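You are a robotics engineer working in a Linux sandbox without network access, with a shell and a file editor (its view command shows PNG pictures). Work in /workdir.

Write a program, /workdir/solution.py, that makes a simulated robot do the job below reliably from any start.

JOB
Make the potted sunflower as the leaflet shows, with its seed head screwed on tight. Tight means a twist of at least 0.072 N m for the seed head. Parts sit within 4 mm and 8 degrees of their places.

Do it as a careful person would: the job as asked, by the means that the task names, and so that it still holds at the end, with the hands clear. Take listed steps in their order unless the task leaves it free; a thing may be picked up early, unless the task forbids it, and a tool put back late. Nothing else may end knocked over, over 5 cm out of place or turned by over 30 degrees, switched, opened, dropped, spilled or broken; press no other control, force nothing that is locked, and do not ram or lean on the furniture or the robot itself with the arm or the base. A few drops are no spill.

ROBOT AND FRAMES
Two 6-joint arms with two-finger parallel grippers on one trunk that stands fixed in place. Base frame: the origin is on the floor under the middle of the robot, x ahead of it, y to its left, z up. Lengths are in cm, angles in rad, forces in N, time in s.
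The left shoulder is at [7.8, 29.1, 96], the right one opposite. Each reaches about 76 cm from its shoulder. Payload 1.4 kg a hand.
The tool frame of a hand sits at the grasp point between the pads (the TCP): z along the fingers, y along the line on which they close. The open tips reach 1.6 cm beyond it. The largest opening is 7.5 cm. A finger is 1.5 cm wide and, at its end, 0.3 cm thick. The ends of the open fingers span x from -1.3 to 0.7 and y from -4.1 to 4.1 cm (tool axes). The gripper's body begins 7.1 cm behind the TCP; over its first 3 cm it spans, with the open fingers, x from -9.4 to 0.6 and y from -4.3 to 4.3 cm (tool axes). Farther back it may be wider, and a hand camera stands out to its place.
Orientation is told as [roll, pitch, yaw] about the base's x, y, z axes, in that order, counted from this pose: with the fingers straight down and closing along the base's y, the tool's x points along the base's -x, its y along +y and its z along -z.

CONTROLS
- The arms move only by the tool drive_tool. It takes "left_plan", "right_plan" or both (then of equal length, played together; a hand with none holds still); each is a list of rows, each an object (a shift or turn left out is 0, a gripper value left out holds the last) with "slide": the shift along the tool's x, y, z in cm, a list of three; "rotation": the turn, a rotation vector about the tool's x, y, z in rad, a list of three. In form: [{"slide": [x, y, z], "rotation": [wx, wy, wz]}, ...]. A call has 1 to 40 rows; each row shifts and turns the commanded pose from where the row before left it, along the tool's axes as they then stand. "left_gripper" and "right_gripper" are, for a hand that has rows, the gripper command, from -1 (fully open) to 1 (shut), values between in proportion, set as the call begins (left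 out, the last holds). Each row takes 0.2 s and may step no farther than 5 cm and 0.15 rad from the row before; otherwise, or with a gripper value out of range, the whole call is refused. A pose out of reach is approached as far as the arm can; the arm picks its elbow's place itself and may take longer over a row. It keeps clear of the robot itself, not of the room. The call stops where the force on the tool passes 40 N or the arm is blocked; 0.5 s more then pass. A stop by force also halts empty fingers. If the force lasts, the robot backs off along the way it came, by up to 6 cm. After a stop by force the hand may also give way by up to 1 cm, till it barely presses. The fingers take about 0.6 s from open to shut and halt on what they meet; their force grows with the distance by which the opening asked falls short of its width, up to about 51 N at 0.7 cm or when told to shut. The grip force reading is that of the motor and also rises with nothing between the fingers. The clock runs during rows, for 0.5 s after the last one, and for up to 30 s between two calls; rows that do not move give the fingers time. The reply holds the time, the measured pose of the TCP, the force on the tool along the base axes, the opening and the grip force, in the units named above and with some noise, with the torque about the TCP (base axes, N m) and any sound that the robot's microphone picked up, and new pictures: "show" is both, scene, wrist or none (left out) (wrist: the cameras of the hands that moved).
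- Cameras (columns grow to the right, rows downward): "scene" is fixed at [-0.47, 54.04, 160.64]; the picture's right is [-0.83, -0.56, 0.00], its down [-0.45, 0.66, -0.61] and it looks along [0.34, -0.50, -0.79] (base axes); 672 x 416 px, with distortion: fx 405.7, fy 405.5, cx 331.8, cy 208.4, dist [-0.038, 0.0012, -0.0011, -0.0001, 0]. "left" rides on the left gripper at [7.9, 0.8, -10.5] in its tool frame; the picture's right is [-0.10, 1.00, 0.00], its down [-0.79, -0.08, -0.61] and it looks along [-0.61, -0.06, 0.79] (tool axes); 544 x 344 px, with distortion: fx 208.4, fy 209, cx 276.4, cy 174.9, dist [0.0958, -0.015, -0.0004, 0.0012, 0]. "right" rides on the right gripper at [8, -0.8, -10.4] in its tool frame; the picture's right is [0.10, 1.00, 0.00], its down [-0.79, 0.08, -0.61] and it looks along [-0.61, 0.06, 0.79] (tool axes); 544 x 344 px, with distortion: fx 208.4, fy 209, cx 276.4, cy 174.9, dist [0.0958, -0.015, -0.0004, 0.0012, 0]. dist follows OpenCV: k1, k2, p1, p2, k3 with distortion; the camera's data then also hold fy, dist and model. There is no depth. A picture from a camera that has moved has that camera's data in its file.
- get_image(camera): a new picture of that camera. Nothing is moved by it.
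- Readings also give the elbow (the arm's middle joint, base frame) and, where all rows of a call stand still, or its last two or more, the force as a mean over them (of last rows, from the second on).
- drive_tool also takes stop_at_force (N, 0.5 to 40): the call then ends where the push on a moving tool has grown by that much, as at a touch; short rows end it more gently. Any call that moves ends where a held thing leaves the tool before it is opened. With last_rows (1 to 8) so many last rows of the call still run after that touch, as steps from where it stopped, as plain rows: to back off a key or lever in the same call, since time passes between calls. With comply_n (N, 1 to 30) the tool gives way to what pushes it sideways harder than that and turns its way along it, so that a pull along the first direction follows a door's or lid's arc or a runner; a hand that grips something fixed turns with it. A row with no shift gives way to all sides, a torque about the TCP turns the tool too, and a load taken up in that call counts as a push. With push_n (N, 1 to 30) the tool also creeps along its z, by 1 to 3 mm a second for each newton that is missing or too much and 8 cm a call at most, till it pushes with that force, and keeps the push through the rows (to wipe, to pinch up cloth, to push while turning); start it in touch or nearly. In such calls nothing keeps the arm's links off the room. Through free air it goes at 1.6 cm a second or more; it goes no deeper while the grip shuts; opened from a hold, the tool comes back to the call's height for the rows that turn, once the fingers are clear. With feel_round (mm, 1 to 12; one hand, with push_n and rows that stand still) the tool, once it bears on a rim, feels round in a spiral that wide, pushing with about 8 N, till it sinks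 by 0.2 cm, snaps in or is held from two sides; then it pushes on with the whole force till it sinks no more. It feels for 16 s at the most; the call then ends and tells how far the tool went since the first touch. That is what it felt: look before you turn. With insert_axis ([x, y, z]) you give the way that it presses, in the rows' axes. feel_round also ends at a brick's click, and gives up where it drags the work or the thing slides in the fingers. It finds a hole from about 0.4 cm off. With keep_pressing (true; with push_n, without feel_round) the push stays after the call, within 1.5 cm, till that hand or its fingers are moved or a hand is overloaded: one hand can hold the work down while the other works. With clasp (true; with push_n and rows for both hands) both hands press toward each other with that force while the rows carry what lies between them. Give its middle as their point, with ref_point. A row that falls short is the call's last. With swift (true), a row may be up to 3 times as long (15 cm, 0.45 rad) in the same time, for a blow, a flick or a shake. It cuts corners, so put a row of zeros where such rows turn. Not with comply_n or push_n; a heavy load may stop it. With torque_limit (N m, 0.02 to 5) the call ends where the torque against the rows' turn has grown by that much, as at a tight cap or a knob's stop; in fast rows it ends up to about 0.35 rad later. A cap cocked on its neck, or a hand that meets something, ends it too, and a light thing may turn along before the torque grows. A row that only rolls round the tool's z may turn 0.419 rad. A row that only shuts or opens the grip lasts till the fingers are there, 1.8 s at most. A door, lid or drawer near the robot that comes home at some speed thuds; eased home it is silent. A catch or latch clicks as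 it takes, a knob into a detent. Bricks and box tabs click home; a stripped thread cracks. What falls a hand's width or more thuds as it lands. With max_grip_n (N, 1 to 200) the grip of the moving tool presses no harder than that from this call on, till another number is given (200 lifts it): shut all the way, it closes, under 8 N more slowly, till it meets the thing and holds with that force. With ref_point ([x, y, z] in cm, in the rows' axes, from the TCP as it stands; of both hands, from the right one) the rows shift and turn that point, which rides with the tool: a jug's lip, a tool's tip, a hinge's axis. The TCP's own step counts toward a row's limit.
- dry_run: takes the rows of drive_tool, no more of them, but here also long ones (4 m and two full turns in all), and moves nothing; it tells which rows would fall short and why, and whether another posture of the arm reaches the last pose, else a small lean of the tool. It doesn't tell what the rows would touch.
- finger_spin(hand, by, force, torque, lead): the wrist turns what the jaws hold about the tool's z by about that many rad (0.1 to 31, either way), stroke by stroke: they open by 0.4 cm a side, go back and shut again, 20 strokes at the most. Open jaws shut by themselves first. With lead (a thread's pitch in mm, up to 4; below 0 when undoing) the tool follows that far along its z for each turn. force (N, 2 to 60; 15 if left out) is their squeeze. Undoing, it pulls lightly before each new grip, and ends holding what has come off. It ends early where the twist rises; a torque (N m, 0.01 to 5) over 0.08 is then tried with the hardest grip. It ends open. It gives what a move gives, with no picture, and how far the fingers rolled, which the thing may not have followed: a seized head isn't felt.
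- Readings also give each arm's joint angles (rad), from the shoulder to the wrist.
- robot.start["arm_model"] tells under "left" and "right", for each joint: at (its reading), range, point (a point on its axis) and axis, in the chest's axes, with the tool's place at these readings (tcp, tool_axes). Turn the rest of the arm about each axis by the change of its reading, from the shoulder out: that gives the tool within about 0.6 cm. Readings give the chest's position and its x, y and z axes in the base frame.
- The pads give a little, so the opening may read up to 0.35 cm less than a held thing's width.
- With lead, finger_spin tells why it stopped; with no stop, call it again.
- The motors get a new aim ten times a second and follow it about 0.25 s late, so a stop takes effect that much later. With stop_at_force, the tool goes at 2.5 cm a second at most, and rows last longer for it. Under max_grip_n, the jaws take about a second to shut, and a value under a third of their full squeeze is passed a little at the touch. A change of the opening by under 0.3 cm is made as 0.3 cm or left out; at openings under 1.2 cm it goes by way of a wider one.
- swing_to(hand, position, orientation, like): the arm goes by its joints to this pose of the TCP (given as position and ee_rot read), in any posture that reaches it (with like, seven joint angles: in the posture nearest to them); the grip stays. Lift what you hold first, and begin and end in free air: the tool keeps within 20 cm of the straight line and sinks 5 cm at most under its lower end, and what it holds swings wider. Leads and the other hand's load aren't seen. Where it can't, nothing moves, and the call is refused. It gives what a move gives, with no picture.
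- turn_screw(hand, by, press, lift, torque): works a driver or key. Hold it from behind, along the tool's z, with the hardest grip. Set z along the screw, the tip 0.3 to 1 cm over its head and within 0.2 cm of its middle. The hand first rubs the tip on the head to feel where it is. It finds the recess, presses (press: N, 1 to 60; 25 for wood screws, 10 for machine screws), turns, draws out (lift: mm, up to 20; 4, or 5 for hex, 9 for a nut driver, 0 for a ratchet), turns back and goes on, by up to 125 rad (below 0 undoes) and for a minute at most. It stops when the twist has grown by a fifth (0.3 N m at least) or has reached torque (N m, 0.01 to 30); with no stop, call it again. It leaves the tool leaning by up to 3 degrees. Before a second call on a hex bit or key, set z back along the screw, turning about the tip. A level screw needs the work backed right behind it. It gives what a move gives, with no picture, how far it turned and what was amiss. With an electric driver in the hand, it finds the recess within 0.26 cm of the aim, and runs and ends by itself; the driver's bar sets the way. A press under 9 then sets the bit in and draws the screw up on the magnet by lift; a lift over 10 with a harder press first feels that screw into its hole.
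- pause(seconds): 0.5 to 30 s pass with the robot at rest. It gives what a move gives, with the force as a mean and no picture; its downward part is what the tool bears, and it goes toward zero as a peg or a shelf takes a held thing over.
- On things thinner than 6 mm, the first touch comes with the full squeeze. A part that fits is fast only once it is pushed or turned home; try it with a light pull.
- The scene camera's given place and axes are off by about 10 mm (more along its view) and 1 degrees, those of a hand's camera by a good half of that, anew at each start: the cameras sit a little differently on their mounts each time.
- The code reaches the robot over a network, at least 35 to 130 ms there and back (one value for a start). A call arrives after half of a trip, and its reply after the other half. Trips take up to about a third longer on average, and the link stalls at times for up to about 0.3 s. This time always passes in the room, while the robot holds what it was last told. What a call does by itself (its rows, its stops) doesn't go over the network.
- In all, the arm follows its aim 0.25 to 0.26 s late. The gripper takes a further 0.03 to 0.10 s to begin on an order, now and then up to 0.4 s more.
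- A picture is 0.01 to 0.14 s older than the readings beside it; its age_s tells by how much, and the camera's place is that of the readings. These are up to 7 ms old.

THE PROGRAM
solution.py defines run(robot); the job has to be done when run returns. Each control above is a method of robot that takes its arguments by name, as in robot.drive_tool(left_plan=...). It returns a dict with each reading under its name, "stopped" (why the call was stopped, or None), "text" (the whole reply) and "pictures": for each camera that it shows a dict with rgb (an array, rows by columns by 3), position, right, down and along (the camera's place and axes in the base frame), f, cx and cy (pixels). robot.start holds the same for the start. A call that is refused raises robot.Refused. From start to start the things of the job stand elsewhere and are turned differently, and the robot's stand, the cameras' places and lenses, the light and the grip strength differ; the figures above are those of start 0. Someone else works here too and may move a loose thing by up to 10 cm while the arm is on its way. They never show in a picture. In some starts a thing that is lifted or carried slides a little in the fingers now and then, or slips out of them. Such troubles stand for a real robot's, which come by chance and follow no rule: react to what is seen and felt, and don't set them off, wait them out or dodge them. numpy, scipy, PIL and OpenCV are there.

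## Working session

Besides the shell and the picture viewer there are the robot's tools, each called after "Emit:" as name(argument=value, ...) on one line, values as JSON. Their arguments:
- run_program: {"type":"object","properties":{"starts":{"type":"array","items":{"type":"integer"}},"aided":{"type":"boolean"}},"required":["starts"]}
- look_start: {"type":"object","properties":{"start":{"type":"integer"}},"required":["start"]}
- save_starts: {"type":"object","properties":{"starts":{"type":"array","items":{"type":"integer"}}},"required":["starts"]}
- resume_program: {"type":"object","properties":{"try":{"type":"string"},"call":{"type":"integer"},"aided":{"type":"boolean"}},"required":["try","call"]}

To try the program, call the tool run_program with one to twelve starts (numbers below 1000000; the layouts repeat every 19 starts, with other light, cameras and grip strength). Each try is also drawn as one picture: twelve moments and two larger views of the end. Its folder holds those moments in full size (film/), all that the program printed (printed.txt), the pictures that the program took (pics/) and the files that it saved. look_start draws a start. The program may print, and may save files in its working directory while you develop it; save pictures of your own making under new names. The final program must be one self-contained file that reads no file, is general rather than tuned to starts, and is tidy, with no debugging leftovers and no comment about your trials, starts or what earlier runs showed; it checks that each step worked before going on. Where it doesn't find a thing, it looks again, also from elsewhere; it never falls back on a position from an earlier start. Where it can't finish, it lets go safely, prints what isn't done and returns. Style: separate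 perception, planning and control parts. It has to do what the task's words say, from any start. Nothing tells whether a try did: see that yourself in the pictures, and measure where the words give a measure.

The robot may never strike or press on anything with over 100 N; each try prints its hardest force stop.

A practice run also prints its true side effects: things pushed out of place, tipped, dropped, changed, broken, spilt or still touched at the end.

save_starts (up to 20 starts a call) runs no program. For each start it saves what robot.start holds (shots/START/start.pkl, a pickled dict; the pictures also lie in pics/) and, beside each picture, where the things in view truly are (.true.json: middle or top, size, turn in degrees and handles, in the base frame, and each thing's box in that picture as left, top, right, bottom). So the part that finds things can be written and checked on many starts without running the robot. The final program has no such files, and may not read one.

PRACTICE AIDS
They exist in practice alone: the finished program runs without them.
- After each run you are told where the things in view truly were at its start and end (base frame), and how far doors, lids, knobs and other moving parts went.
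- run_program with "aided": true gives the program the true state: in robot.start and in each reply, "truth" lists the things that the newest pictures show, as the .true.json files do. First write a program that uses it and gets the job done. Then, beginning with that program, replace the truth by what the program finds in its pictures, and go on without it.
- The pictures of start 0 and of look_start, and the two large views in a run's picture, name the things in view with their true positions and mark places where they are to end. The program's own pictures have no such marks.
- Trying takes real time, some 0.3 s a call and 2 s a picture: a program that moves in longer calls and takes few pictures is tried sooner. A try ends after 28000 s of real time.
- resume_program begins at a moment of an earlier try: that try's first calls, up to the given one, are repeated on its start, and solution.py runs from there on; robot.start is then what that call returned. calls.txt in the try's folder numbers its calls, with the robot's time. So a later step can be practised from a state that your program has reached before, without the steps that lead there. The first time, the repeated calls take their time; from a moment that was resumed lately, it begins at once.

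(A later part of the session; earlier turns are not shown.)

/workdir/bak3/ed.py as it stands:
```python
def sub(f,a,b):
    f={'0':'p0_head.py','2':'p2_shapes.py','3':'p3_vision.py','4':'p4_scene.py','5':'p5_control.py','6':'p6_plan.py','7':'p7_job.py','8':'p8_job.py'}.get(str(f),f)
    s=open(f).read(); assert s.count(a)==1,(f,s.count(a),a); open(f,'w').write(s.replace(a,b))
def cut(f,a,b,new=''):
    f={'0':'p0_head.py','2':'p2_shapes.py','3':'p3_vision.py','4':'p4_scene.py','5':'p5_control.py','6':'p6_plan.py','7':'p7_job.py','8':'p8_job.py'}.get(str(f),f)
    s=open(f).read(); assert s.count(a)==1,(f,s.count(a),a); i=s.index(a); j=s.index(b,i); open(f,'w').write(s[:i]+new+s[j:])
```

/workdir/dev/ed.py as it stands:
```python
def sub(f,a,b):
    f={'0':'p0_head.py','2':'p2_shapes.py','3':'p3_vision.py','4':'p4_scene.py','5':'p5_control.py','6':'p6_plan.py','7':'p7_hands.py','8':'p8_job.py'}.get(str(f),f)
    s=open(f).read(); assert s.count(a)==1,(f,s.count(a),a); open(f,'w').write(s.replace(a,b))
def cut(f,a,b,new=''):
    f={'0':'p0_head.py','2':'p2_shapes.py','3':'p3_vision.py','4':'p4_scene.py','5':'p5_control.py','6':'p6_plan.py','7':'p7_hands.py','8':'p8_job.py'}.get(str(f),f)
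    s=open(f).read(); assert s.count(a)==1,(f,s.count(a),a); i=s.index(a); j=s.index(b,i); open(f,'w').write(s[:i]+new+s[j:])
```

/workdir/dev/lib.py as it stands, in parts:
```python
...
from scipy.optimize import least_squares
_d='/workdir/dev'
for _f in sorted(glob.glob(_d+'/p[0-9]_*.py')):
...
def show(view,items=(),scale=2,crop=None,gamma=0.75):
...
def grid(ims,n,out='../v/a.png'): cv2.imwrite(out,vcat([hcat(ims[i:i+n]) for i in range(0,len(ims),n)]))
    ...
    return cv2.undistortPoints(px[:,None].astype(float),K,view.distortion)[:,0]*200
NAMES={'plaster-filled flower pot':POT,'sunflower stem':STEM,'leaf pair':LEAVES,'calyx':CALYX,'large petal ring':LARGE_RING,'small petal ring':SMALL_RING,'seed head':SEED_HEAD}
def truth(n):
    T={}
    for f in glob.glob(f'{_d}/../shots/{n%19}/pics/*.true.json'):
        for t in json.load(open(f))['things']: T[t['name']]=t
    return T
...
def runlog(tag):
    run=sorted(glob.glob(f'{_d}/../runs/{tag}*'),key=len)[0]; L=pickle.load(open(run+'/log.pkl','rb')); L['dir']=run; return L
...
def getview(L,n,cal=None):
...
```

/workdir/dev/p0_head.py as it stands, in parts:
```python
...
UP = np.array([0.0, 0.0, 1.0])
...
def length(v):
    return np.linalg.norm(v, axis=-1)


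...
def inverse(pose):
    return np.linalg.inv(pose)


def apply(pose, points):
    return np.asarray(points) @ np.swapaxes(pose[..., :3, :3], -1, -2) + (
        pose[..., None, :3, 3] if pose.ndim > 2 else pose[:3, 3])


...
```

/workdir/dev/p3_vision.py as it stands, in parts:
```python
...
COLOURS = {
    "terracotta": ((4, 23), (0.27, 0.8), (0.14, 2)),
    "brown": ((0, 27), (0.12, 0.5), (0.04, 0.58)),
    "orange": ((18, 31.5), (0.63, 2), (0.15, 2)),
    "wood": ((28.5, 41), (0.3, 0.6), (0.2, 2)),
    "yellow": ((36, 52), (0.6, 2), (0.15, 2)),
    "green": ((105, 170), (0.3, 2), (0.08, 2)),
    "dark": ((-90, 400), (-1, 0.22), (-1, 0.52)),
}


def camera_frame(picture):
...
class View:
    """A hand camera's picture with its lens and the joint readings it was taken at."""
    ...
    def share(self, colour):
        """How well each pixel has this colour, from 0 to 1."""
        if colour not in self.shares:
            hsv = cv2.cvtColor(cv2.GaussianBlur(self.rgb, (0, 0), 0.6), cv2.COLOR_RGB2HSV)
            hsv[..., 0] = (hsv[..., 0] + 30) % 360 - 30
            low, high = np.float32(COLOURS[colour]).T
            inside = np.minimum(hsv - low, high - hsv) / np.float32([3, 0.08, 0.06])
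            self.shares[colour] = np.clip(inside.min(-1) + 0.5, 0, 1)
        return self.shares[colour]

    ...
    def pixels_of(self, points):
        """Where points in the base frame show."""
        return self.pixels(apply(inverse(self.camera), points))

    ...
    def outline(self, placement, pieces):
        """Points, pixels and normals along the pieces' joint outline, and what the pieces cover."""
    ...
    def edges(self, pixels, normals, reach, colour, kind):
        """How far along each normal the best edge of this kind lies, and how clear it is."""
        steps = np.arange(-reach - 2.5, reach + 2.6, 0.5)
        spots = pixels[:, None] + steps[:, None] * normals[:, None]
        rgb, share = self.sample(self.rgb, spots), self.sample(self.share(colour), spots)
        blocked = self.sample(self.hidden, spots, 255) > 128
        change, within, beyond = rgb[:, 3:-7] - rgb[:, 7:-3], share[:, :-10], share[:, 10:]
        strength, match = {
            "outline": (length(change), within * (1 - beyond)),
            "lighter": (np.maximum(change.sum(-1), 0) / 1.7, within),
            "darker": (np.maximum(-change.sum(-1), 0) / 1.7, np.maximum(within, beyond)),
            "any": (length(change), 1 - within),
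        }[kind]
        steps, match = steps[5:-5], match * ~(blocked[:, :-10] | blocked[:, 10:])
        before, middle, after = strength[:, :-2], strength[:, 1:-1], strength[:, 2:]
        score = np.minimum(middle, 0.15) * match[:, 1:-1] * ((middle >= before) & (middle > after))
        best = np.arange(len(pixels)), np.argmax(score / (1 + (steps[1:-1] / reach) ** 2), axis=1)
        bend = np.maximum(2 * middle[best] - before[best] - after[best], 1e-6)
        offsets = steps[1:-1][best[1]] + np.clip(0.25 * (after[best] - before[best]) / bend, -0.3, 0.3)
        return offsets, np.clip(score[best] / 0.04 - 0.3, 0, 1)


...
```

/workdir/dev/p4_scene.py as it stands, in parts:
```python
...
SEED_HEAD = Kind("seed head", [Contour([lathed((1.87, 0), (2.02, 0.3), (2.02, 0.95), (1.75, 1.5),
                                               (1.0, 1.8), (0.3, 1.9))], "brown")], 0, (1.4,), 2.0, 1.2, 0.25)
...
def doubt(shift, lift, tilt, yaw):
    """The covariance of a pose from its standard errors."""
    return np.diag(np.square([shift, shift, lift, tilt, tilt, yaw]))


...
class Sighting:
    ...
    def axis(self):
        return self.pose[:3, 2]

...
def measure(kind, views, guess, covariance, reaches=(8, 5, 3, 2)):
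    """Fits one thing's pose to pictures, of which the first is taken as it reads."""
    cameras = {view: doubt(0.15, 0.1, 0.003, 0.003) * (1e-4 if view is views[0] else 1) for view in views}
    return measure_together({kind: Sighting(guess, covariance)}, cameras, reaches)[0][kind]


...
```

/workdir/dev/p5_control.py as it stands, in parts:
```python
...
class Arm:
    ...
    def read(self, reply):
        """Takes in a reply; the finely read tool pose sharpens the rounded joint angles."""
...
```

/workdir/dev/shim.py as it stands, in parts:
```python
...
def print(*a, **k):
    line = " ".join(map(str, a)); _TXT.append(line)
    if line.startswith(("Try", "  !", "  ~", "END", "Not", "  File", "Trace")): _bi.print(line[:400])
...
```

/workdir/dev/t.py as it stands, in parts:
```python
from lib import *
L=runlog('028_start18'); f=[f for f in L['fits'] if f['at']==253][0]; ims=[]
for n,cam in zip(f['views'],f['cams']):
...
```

View /workdir/v/a.png

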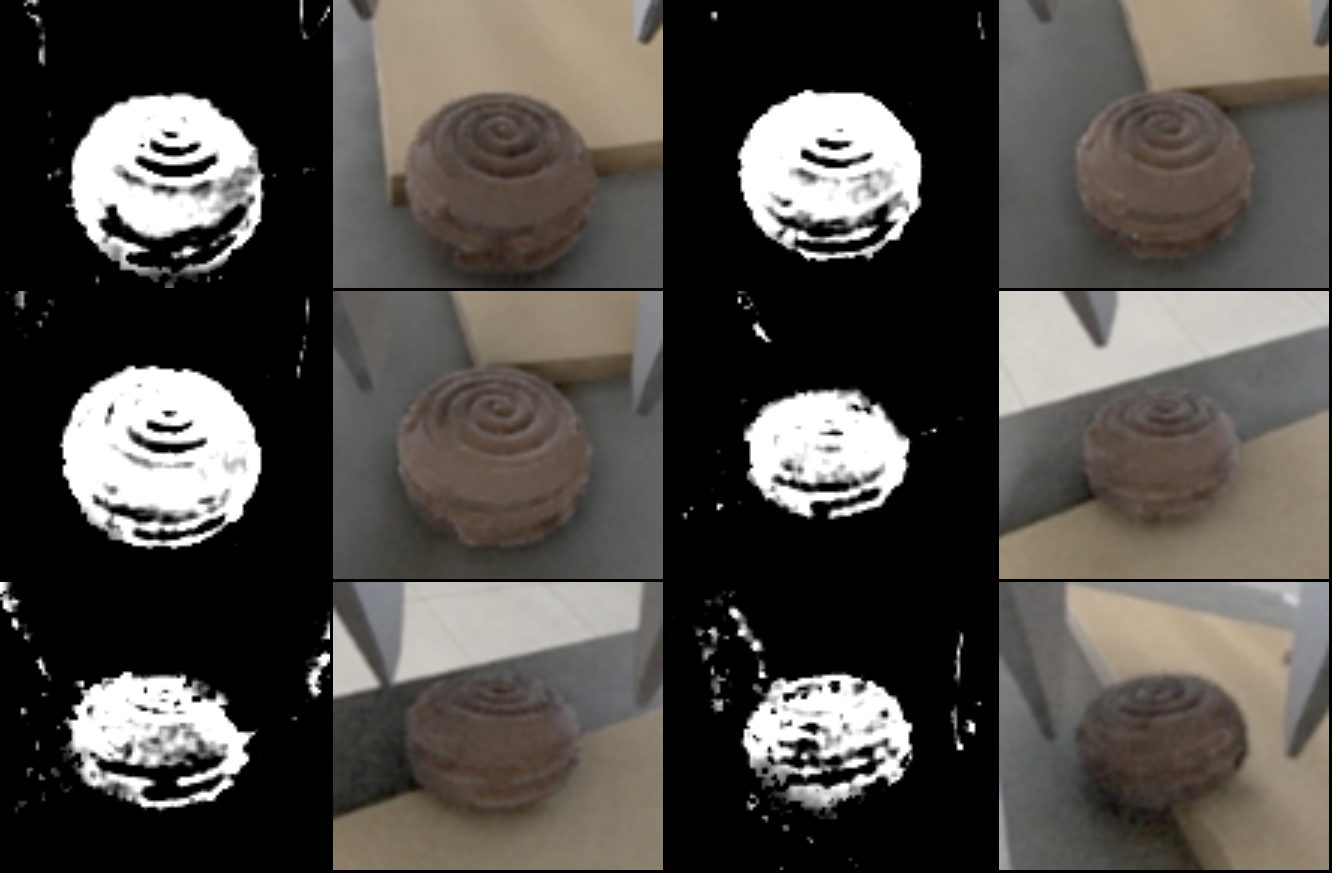

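```bash
cd /workdir/dev && cat > /tmp/e4.py <<'EOF'
import sys; sys.path.insert(0,'/workdir/dev')
from ed import *
sub(3,'''    "brown": ((0, 27), (0.12, 0.5), (0.04, 0.58)),
''','''    "brown": ((0, 27), (0.12, 0.5), (0.04, 0.58)),
    "shaded brown": ((0, 27), (0.3, 0.74), (0.01, 0.2)),
''')
sub(3,'''            low, high = np.float32(COLOURS[colour]).T
            inside = np.minimum(hsv - low, high - hsv) / np.float32([3, 0.08, 0.06])
            self.shares[colour] = np.clip(inside.min(-1) + 0.5, 0, 1)
''','''            ranges = [np.float32(COLOURS[name]).T for name in COLOURS if name.endswith(colour)]
            inside = [np.minimum(hsv - low, high - hsv) / np.float32([3, 0.08, 0.06]) for low, high in ranges]
            self.shares[colour] = np.clip(np.min(inside, -1).max(0) + 0.5, 0, 1)
''')
EOF
python3 /tmp/e4.py; cat > /tmp/t2.py <<'EOF'
exec(open('/workdir/dev/lib.py').read())
src=open('/workdir/dev/p3_vision.py').read()
def variant(lift):
    s=src
    if lift: s=s.replace("        strength, match = {","        change *= np.sqrt(np.maximum(%f / (rgb[:, 5:-5].max(-1, keepdims=True) + 0.02), 1))\n        strength, match = {"%lift)
    g=dict(globals()); exec(s,g); View.edges=g['View'].edges
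cases={'028_start12':[[307,309,311,314],[365,367,370,372]],'029_start31':[[401,403],[429,431],[461,463,465,467,470],[535,537,539,542]],'029_start5':[[309,311,313,316,319,323,330],[355,357,359,362]]}
for tag in ('026_start2','028_start8','028_start17','028_start18','029_start34','029_start7','026_start0'):
    L=runlog(tag); cases[tag]=[[f['at'] for f in L['fits'] if list(f['found'])==['SEED_HEAD'] and len(f['views'])==1][:4]]
for tag,seqs in cases.items():
    L=runlog(tag); t=truth(int(tag.split('start')[1]))['seed head']; print(tag,t['centre'],t.get('tilt'))
    for seq in seqs:
        V=[getview(L,n) for n in seq]; P0=[f for f in L['fits'] if f['at']==seq[0]][0]['things']['SEED_HEAD'][0]
        for lift in (0,0.4):
            variant(lift); g=P0; out=[]
            for k,v in enumerate(V):
                s=measure(SEED_HEAD,[v],g,doubt(.7,.42,0.15 if k==0 else 0.04,0.1),(16,11,7,4,3,2)); g=s.pose
                out.append('%s%s%.2f'%(apply(g,.95*UP).round(1),s.axis[:2].round(2),s.support))
            print('  ',P0[:2,2].round(2),*out[:1],*out[-3:])
EOF
python3 /tmp/t2.py
```

```text
028_start12 [27.5, 20.0, 76.7] 24
   [-0.04  0.18] [27.5 20.  76.1][-0.24  0.05]0.89 [27.3 20.  76.3][-0.3  0. ]0.69 [27.3 20.  76.3][-0.34 -0.02]0.67 [27.5 19.9 76.1][-0.38 -0.03]0.76
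   [-0.04  0.18] [27.5 20.  76.1][-0.25  0.06]0.89 [27.3 20.  76.2][-0.32 -0.  ]0.81 [27.4 20.2 76.2][-0.35 -0.02]0.76 [27.5 20.  76.1][-0.39 -0.03]0.85
   [-0.22  0.16] [27.4 20.  76.1][-0.29  0.07]0.78 [27.3 20.  76.1][-0.32  0.03]0.80 [27.6 20.1 76.1][-0.35 -0.02]0.69 [27.4 19.8 76.2][-0.38 -0.02]0.71
   [-0.22  0.16] [27.4 20.1 76.1][-0.29  0.08]0.83 [27.3 20.  76.1][-0.32  0.03]0.90 [27.6 20.2 76. ][-0.36 -0.01]0.86 [27.4 19.9 76.1][-0.39 -0.02]0.82
029_start31 [27.5, 20.0, 76.7] 24
   [-0.42  0.01] [26.9 20.1 75.7][-0.41 -0.03]0.57 [26.9 20.1 75.7][-0.41 -0.03]0.57 [26.8 20.3 75.8][-0.43  0.02]0.48
   [-0.42  0.01] [27.1 19.9 76.1][-0.44 -0.02]0.67 [27.1 19.9 76.1][-0.44 -0.02]0.67 [26.9 20.2 75.9][-0.43  0.02]0.60
   [-0.53  0.1 ] [27.  20.  76.1][-0.43  0.03]0.64 [27.  20.  76.1][-0.43  0.03]0.64 [27.  20.1 76.2][-0.4   0.07]0.62
   [-0.53  0.1 ] [26.9 20.  76.1][-0.43  0.01]0.83 [26.9 20.  76.1][-0.43  0.01]0.83 [27.  20.  76.2][-0.4   0.08]0.73
   [-0.41  0.01] [27.  20.  76.3][-0.39  0.07]0.58 [27.1 20.  76.3][-0.36  0.04]0.63 [26.9 20.3 75.9][-0.37  0.06]0.52 [26.9 20.3 75.9][-0.38  0.08]0.53
   [-0.41  0.01] [27.  19.9 76.3][-0.4   0.07]0.77 [27.1 20.  76.4][-0.37  0.02]0.80 [26.8 20.3 75.9][-0.37  0.04]0.64 [26.9 20.2 75.8][-0.39  0.08]0.72
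   [-0.    0.02] [ 28.7 -12.3  76.2][-0.29 -0.05]0.90 [ 28.5 -12.3  76.3][-0.32 -0.03]0.84 [ 28.7 -12.2  76.3][-0.32 -0.02]0.83 [ 28.8 -12.1  76.4][-0.32 -0.02]0.79
   [-0.    0.02] [ 28.7 -12.3  76.2][-0.29 -0.04]0.90 [ 28.5 -12.3  76.3][-0.31 -0.03]0.93 [ 28.8 -12.2  76.3][-0.31 -0.02]0.91 [ 28.8 -12.2  76.3][-0.32 -0.02]0.91
029_start5 [26.1, 5.7, 76.4] 15
   [ 0.   -0.26] [25.4  5.6 76.2][ 0.04 -0.27]0.67 [25.4  5.6 76.2][ 0.07 -0.29]0.74 [25.5  5.6 76.3][ 0.05 -0.3 ]0.66 [25.6  5.4 76.3][ 0.05 -0.3 ]0.71
   [ 0.   -0.26] [25.4  5.5 76.2][ 0.05 -0.25]0.83 [25.4  5.6 76.2][ 0.06 -0.27]0.87 [25.5  5.6 76.3][ 0.04 -0.28]0.80 [25.6  5.4 76.3][ 0.04 -0.28]0.85
   [-0. -0.] [24.3  4.6 75.7][ 0.05 -0.05]0.72 [24.4  4.6 75.7][ 0.06 -0.06]0.76 [24.5  4.7 75.7][ 0.07 -0.07]0.78 [24.4  4.8 75.6][ 0.05 -0.06]0.72
   [-0. -0.] [24.3  4.6 75.7][ 0.06 -0.04]0.86 [24.4  4.6 75.8][ 0.06 -0.05]0.89 [24.4  4.6 75.8][ 0.06 -0.05]0.82 [24.4  4.7 75.7][ 0.04 -0.06]0.90
026_start2 [27.9, 3.7, 76.4] 14
   [ 0.04 -0.23] [27.5  3.5 76.1][-0.  -0.2]0.54 [27.6  3.5 76.2][-0.01 -0.21]0.47 [27.6  3.6 76.3][ 0.   -0.23]0.47 [27.6  3.5 76.2][ 0.01 -0.25]0.44
   [ 0.04 -0.23] [27.5  3.5 76.2][-0.   -0.22]0.59 [27.6  3.6 76.3][-0.01 -0.22]0.45 [27.6  3.6 76.3][-0.01 -0.23]0.54 [27.5  3.9 76.6][-0.   -0.22]0.41
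028_start8 [26.4, 14.8, 76.7] 0
   [-0.02  0.4 ] [26.2 14.9 76.4][-0.02  0.4 ]0.00 [26.2 14.9 76.4][-0.02  0.4 ]0.00 [26.2 14.9 76.4][-0.02  0.4 ]0.00 [26.2 14.9 76.4][-0.02  0.4 ]0.00
   [-0.02  0.4 ] [26.2 14.9 76.4][-0.02  0.4 ]0.00 [26.2 14.9 76.4][-0.02  0.4 ]0.00 [26.2 14.9 76.4][-0.02  0.4 ]0.00 [26.2 14.9 76.4][-0.02  0.4 ]0.00
028_start17 [55.1, 22.7, 76.7] 0
   [0.25 0.22] [55.1 22.3 76.6][0.07 0.07]0.91 [55.  22.4 76.8][0.02 0.04]0.83 [55.1 22.5 76.7][0.02 0.03]0.86 [55.  22.6 76.6][0.02 0.04]0.87
   [0.25 0.22] [55.1 22.3 76.6][0.08 0.06]0.91 [55.1 22.4 76.8][0.03 0.04]0.87 [55.1 22.5 76.7][0.03 0.04]0.90 [55.1 22.6 76.6][0.03 0.04]0.92
028_start18 [31.6, 22.6, 76.7] 0
   [-0.01  0.1 ] [31.  22.7 75.6][0.01 0.04]0.98 [31.  22.6 75.9][ 0.01 -0.01]0.89 [31.2 22.5 75.9][ 0.01 -0.02]0.92 [31.2 22.5 75.8][ 0.01 -0.02]0.93
   [-0.01  0.1 ] [31.  22.7 75.6][0.01 0.04]1.00 [31.  22.7 75.9][ 0.01 -0.01]0.89 [31.1 22.6 75.9][ 0.01 -0.02]0.92 [31.2 22.5 75.8][ 0.   -0.01]0.93
029_start34 [34.5, 8.2, 76.7] 0
   [-0. -0.] [34.5  8.1 76.4][0.07 0.03]0.87 [34.5  8.1 76.5][0.06 0.03]0.77 [34.5  8.  76.5][0.05 0.02]0.74 [34.5  8.  76.5][0.04 0.03]0.68
   [-0. -0.] [34.5  8.1 76.5][0.09 0.03]0.89 [34.5  8.  76.5][0.06 0.03]0.82 [34.5  8.  76.4][0.05 0.02]0.86 [34.5  8.  76.5][0.05 0.03]0.75
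029_start7 [38.9, 11.3, 76.6] 19
   [-0.   -0.34] [38.6 11.6 76.4][-0.08 -0.29]0.53 [38.7 11.5 76.3][-0.07 -0.31]0.41 [37.8 13.1 77.7][-0.08 -0.19]0.35 [37.8 13.4 78. ][-0.09 -0.18]0.40
   [-0.   -0.34] [38.6 11.6 76.4][-0.1 -0.3]0.58 [38.6 11.6 76.3][-0.08 -0.3 ]0.48 [37.8 13.1 77.8][-0.08 -0.19]0.43 [37.7 13.4 78. ][-0.05 -0.17]0.43
026_start0 [33.6, 19.8, 76.7] 0
   [-0.01  0.05] [34.  19.6 76.6][-0.01  0.01]0.99 [34.1 19.6 76.7][-0.02  0.02]0.95 [34.2 19.6 76.6][-0.02  0.01]0.93 [34.2 19.7 76.7][-0.01  0.02]0.91
   [-0.01  0.05] [34.1 19.5 76.6][-0.    0.03]0.97 [34.1 19.6 76.6][-0.01  0.02]0.97 [34.2 19.6 76.6][-0.01  0.02]0.95 [34.2 19.7 76.7][-0.    0.02]0.95
```

```bash
cd /workdir/dev && cat > /tmp/t9.py <<'EOF'
exec(open('/workdir/dev/lib.py').read())
ims=[]
for tag in ('029_start7','026_start2'):
    M=runlog(tag); F=[f for f in M['fits'] if list(f['found'])==['SEED_HEAD'] and len(f['views'])==1][:4]; g=F[0]['things']['SEED_HEAD'][0]
    for k,f in enumerate(F[:3]):
        v=getview(M,f['at']); s=measure(SEED_HEAD,[v],g,doubt(.7,.42,0.15 if k==0 else 0.04,0.1),(16,11,7,4,3,2)); g=s.pose
        x,y=np.int32(v.pixels_of(apply(g,UP))); px=v.outline(inverse(v.camera)@g,SEED_HEAD.pieces)[1]
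        s=np.uint8(255*v.share('brown'))[y-48:y+48,x-55:x+55][::-1,::-1]; ims.append(cv2.cvtColor(cv2.resize(s,None,fx=3,fy=3),cv2.COLOR_GRAY2BGR)); ims.append(show(v,[(px,(255,255,0))],3,(x-55,y-48,x+55,y+48),0.5))
        hsv=cv2.cvtColor(cv2.GaussianBlur(v.rgb,(0,0),0.6),cv2.COLOR_RGB2HSV); hsv[...,0]=(hsv[...,0]+30)%360-30
        if k==1: print(hsv[y-45:y+45:5,x].T.round(2))
grid(ims,4)
EOF
python3 /tmp/t9.py
```

```text
[[40.99 36.04 24.94 32.05 28.   18.37 17.56 15.81 20.35 15.88 19.8  10.94 17.72 23.44 18.73 16.9  15.86 15.56]
 [ 0.36  0.73  0.55  0.44  0.37  0.32  0.42  0.31  0.39  0.41  0.38  0.32  0.56  0.74  0.8   0.56  0.59  0.59]
 [ 0.05  0.03  0.06  0.13  0.19  0.25  0.23  0.27  0.25  0.27  0.17  0.14  0.12  0.14  0.13  0.21  0.28  0.32]]
[[33.48 33.08 33.04 32.63 27.08 21.08 21.66 17.84 20.93 21.14 15.88 17.2  19.12 21.87 20.02 17.49 17.33 17.23]
 [ 0.43  0.43  0.44  0.45  0.44  0.34  0.48  0.37  0.45  0.49  0.29  0.35  0.33  0.5   0.55  0.59  0.57  0.59]
 [ 0.53  0.49  0.46  0.4   0.23  0.19  0.19  0.19  0.22  0.18  0.18  0.12  0.14  0.18  0.16  0.22  0.26  0.29]]
```

View /workdir/v/a.png

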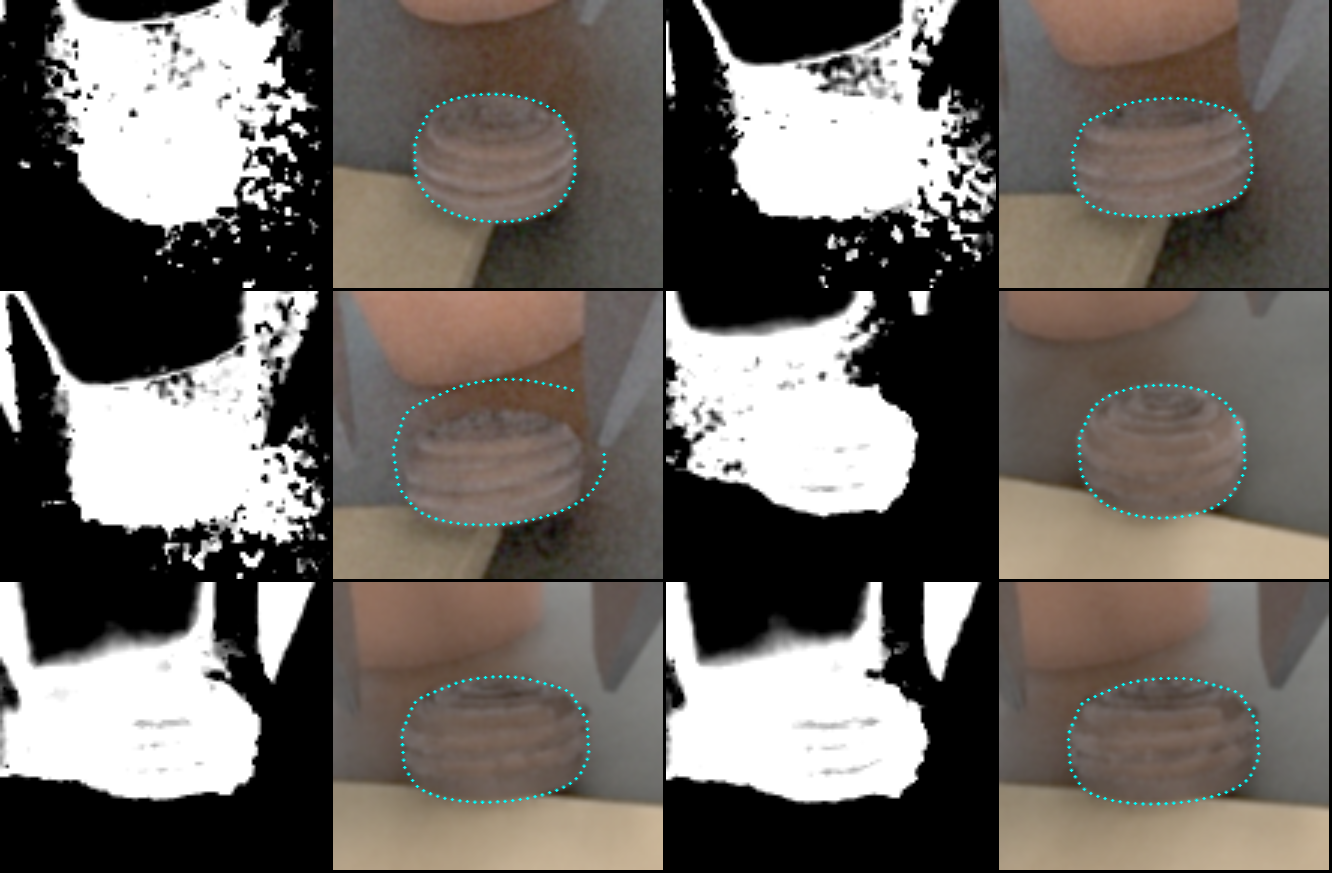

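```bash
cd /workdir/dev && cat > /tmp/e4.py <<'EOF'
import sys; sys.path.insert(0,'/workdir/dev')
from ed import *
sub(3,'''    "shaded brown": ((0, 27), (0.3, 0.74), (0.01, 0.2)),
''','')
sub(3,'''            ranges = [np.float32(COLOURS[name]).T for name in COLOURS if name.endswith(colour)]
            inside = [np.minimum(hsv - low, high - hsv) / np.float32([3, 0.08, 0.06]) for low, high in ranges]
            self.shares[colour] = np.clip(np.min(inside, -1).max(0) + 0.5, 0, 1)
''','''            low, high = np.float32(COLOURS[colour]).T
            inside = np.minimum(hsv - low, high - hsv) / np.float32([3, 0.08, 0.06])
            grooves = cv2.getStructuringElement(cv2.MORPH_ELLIPSE, (GROOVES.get(colour, 1),) * 2)
            self.shares[colour] = cv2.morphologyEx(np.clip(inside.min(-1) + 0.5, 0, 1), cv2.MORPH_CLOSE, grooves)
''')
sub(3,'''(-1, 0.52)),
}
''','''(-1, 0.52)),
}
GROOVES = {"brown": 7}  # widths in pixels of streaks that count as part of the colour round them
''')
EOF
python3 /tmp/e4.py; cat > /tmp/t2.py <<'EOF'
exec(open('/workdir/dev/lib.py').read())
src=open('/workdir/dev/p3_vision.py').read()
def variant(lift,sat,gr,smax,vmin):
    s=src
    if lift: s=s.replace("        strength, match = {","        change *= np.sqrt(np.maximum(%f / (rgb[:, 5:-5].max(-1, keepdims=True) + 0.02), 1))\n        strength, match = {"%lift)
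    g=dict(globals()); exec(s,g); View.edges=g['View'].edges; COLOURS['brown']=((0, 27), (sat, smax), (vmin, 0.58)); GROOVES['brown']=gr
cases={'028_start12':[[307,309,311,314],[365,367,370,372]],'029_start31':[[401,403],[429,431],[461,463,465,467,470],[535,537,539,542]],'029_start5':[[309,311,313,316,319,323,330],[355,357,359,362]]}
for tag in ('026_start2','028_start17','028_start18','029_start34','029_start7','026_start0','026_start3'):
    L=runlog(tag); cases[tag]=[[f['at'] for f in L['fits'] if list(f['found'])==['SEED_HEAD'] and len(f['views'])==1][:4]]
VAR=[(0,.12,7,.5,.04),(0,.2,7,.5,.04),(0,.16,9,.5,.02),(0.35,.12,7,.5,.04),(0.35,.16,7,.5,.02),(0.35,.2,7,.5,.02),(0.35,.16,9,.5,.02)]
for tag,seqs in cases.items():
    L=runlog(tag); t=truth(int(tag.split('start')[1]))['seed head']
    for seq in seqs:
        V=[getview(L,n) for n in seq]; P0=[f for f in L['fits'] if f['at']==seq[0]][0]['things']['SEED_HEAD'][0]; out=[]
        for var in VAR:
            variant(*var); g=P0; S=[]
            for k,v in enumerate(V):
                v.shares={}; s=measure(SEED_HEAD,[v],g,doubt(.7,.42,0.15 if k==0 else 0.04,0.1),(16,11,7,4,3,2)); g=s.pose; S.append(s)
            pts=np.array([apply(s.pose,UP) for s in S])
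            out.append('%.2f/%.2f s%.2f t%.2f'%(np.mean([s.support for s in S]),min(s.support for s in S),length(pts-pts.mean(0)).max(),S[-1].tilt))
        print(tag[4:].ljust(8),'%.2f'%np.radians(t.get('tilt',0)),' | '.join(out))
EOF
python3 /tmp/t2.py
```

```text
start12  0.42 0.71/0.59 s0.13 t0.38 | 0.68/0.58 s0.21 t0.36 | 0.72/0.64 s0.14 t0.39 | 0.81/0.73 s0.12 t0.40 | 0.84/0.76 s0.14 t0.41 | 0.80/0.74 s0.17 t0.41 | 0.83/0.74 s0.14 t0.40
start12  0.42 0.76/0.69 s0.24 t0.39 | 0.68/0.55 s0.32 t0.45 | 0.72/0.68 s0.25 t0.37 | 0.86/0.83 s0.25 t0.40 | 0.85/0.78 s0.25 t0.41 | 0.76/0.57 s0.32 t0.51 | 0.85/0.78 s0.25 t0.41
start31  0.42 0.53/0.48 s0.08 t0.42 | 0.57/0.53 s0.11 t0.41 | 0.57/0.52 s0.08 t0.42 | 0.65/0.61 s0.08 t0.42 | 0.66/0.62 s0.11 t0.41 | 0.67/0.63 s0.13 t0.41 | 0.69/0.65 s0.10 t0.40
start31  0.42 0.62/0.59 s0.05 t0.43 | 0.63/0.60 s0.10 t0.42 | 0.62/0.58 s0.07 t0.42 | 0.74/0.69 s0.06 t0.42 | 0.74/0.71 s0.05 t0.41 | 0.71/0.70 s0.09 t0.41 | 0.76/0.75 s0.07 t0.41
start31  0.42 0.57/0.50 s0.15 t0.38 | 0.51/0.40 s0.21 t0.44 | 0.55/0.51 s0.20 t0.43 | 0.71/0.58 s0.34 t0.36 | 0.66/0.62 s0.24 t0.43 | 0.66/0.55 s0.47 t0.45 | 0.70/0.66 s0.19 t0.43
start31  0.42 0.82/0.77 s0.19 t0.32 | 0.84/0.78 s0.19 t0.32 | 0.74/0.66 s0.19 t0.33 | 0.91/0.89 s0.19 t0.32 | 0.86/0.82 s0.18 t0.33 | 0.88/0.85 s0.18 t0.33 | 0.83/0.77 s0.18 t0.32
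start5   0.26 0.70/0.61 s0.18 t0.30 | 0.70/0.61 s0.17 t0.30 | 0.70/0.60 s0.17 t0.30 | 0.84/0.78 s0.17 t0.29 | 0.84/0.78 s0.17 t0.29 | 0.84/0.78 s0.17 t0.29 | 0.83/0.74 s0.18 t0.28
start5   0.26 0.74/0.69 s0.10 t0.08 | 0.76/0.70 s0.13 t0.07 | 0.76/0.71 s0.11 t0.08 | 0.88/0.84 s0.13 t0.07 | 0.87/0.82 s0.12 t0.07 | 0.87/0.82 s0.11 t0.07 | 0.87/0.84 s0.11 t0.07
start2   0.24 0.55/0.53 s0.11 t0.22 | 0.60/0.54 s0.10 t0.23 | 0.55/0.51 s0.14 t0.23 | 0.61/0.57 s0.09 t0.23 | 0.63/0.57 s0.09 t0.23 | 0.65/0.58 s0.10 t0.24 | 0.60/0.55 s0.10 t0.23
start17  0.00 0.74/0.66 s0.18 t0.07 | 0.78/0.73 s0.15 t0.06 | 0.78/0.71 s0.18 t0.07 | 0.79/0.74 s0.20 t0.07 | 0.78/0.73 s0.20 t0.07 | 0.81/0.78 s0.20 t0.07 | 0.79/0.74 s0.20 t0.10
start18  0.00 0.69/0.55 s0.38 t0.11 | 0.75/0.66 s0.30 t0.01 | 0.72/0.61 s0.30 t0.13 | 0.77/0.68 s0.25 t0.14 | 0.81/0.71 s0.25 t0.14 | 0.83/0.73 s0.24 t0.14 | 0.82/0.73 s0.24 t0.14
start34  0.00 0.78/0.70 s0.06 t0.05 | 0.78/0.72 s0.05 t0.05 | 0.79/0.74 s0.06 t0.05 | 0.83/0.78 s0.06 t0.05 | 0.85/0.79 s0.06 t0.05 | 0.82/0.78 s0.06 t0.05 | 0.86/0.82 s0.06 t0.05
start7   0.33 0.59/0.55 s0.13 t0.33 | 0.62/0.58 s0.14 t0.33 | 0.54/0.51 s0.13 t0.32 | 0.64/0.61 s0.15 t0.33 | 0.64/0.63 s0.13 t0.33 | 0.65/0.62 s0.12 t0.33 | 0.59/0.57 s0.14 t0.33
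start0   0.00 0.94/0.91 s0.10 t0.02 | 0.94/0.91 s0.10 t0.02 | 0.94/0.90 s0.09 t0.02 | 0.95/0.92 s0.09 t0.02 | 0.95/0.92 s0.10 t0.02 | 0.95/0.91 s0.10 t0.02 | 0.96/0.93 s0.09 t0.02
start3   0.00 0.93/0.88 s0.09 t0.03 | 0.92/0.87 s0.10 t0.03 | 0.94/0.92 s0.09 t0.03 | 0.92/0.90 s0.09 t0.04 | 0.92/0.90 s0.09 t0.04 | 0.92/0.90 s0.09 t0.04 | 0.91/0.90 s0.09 t0.04
```

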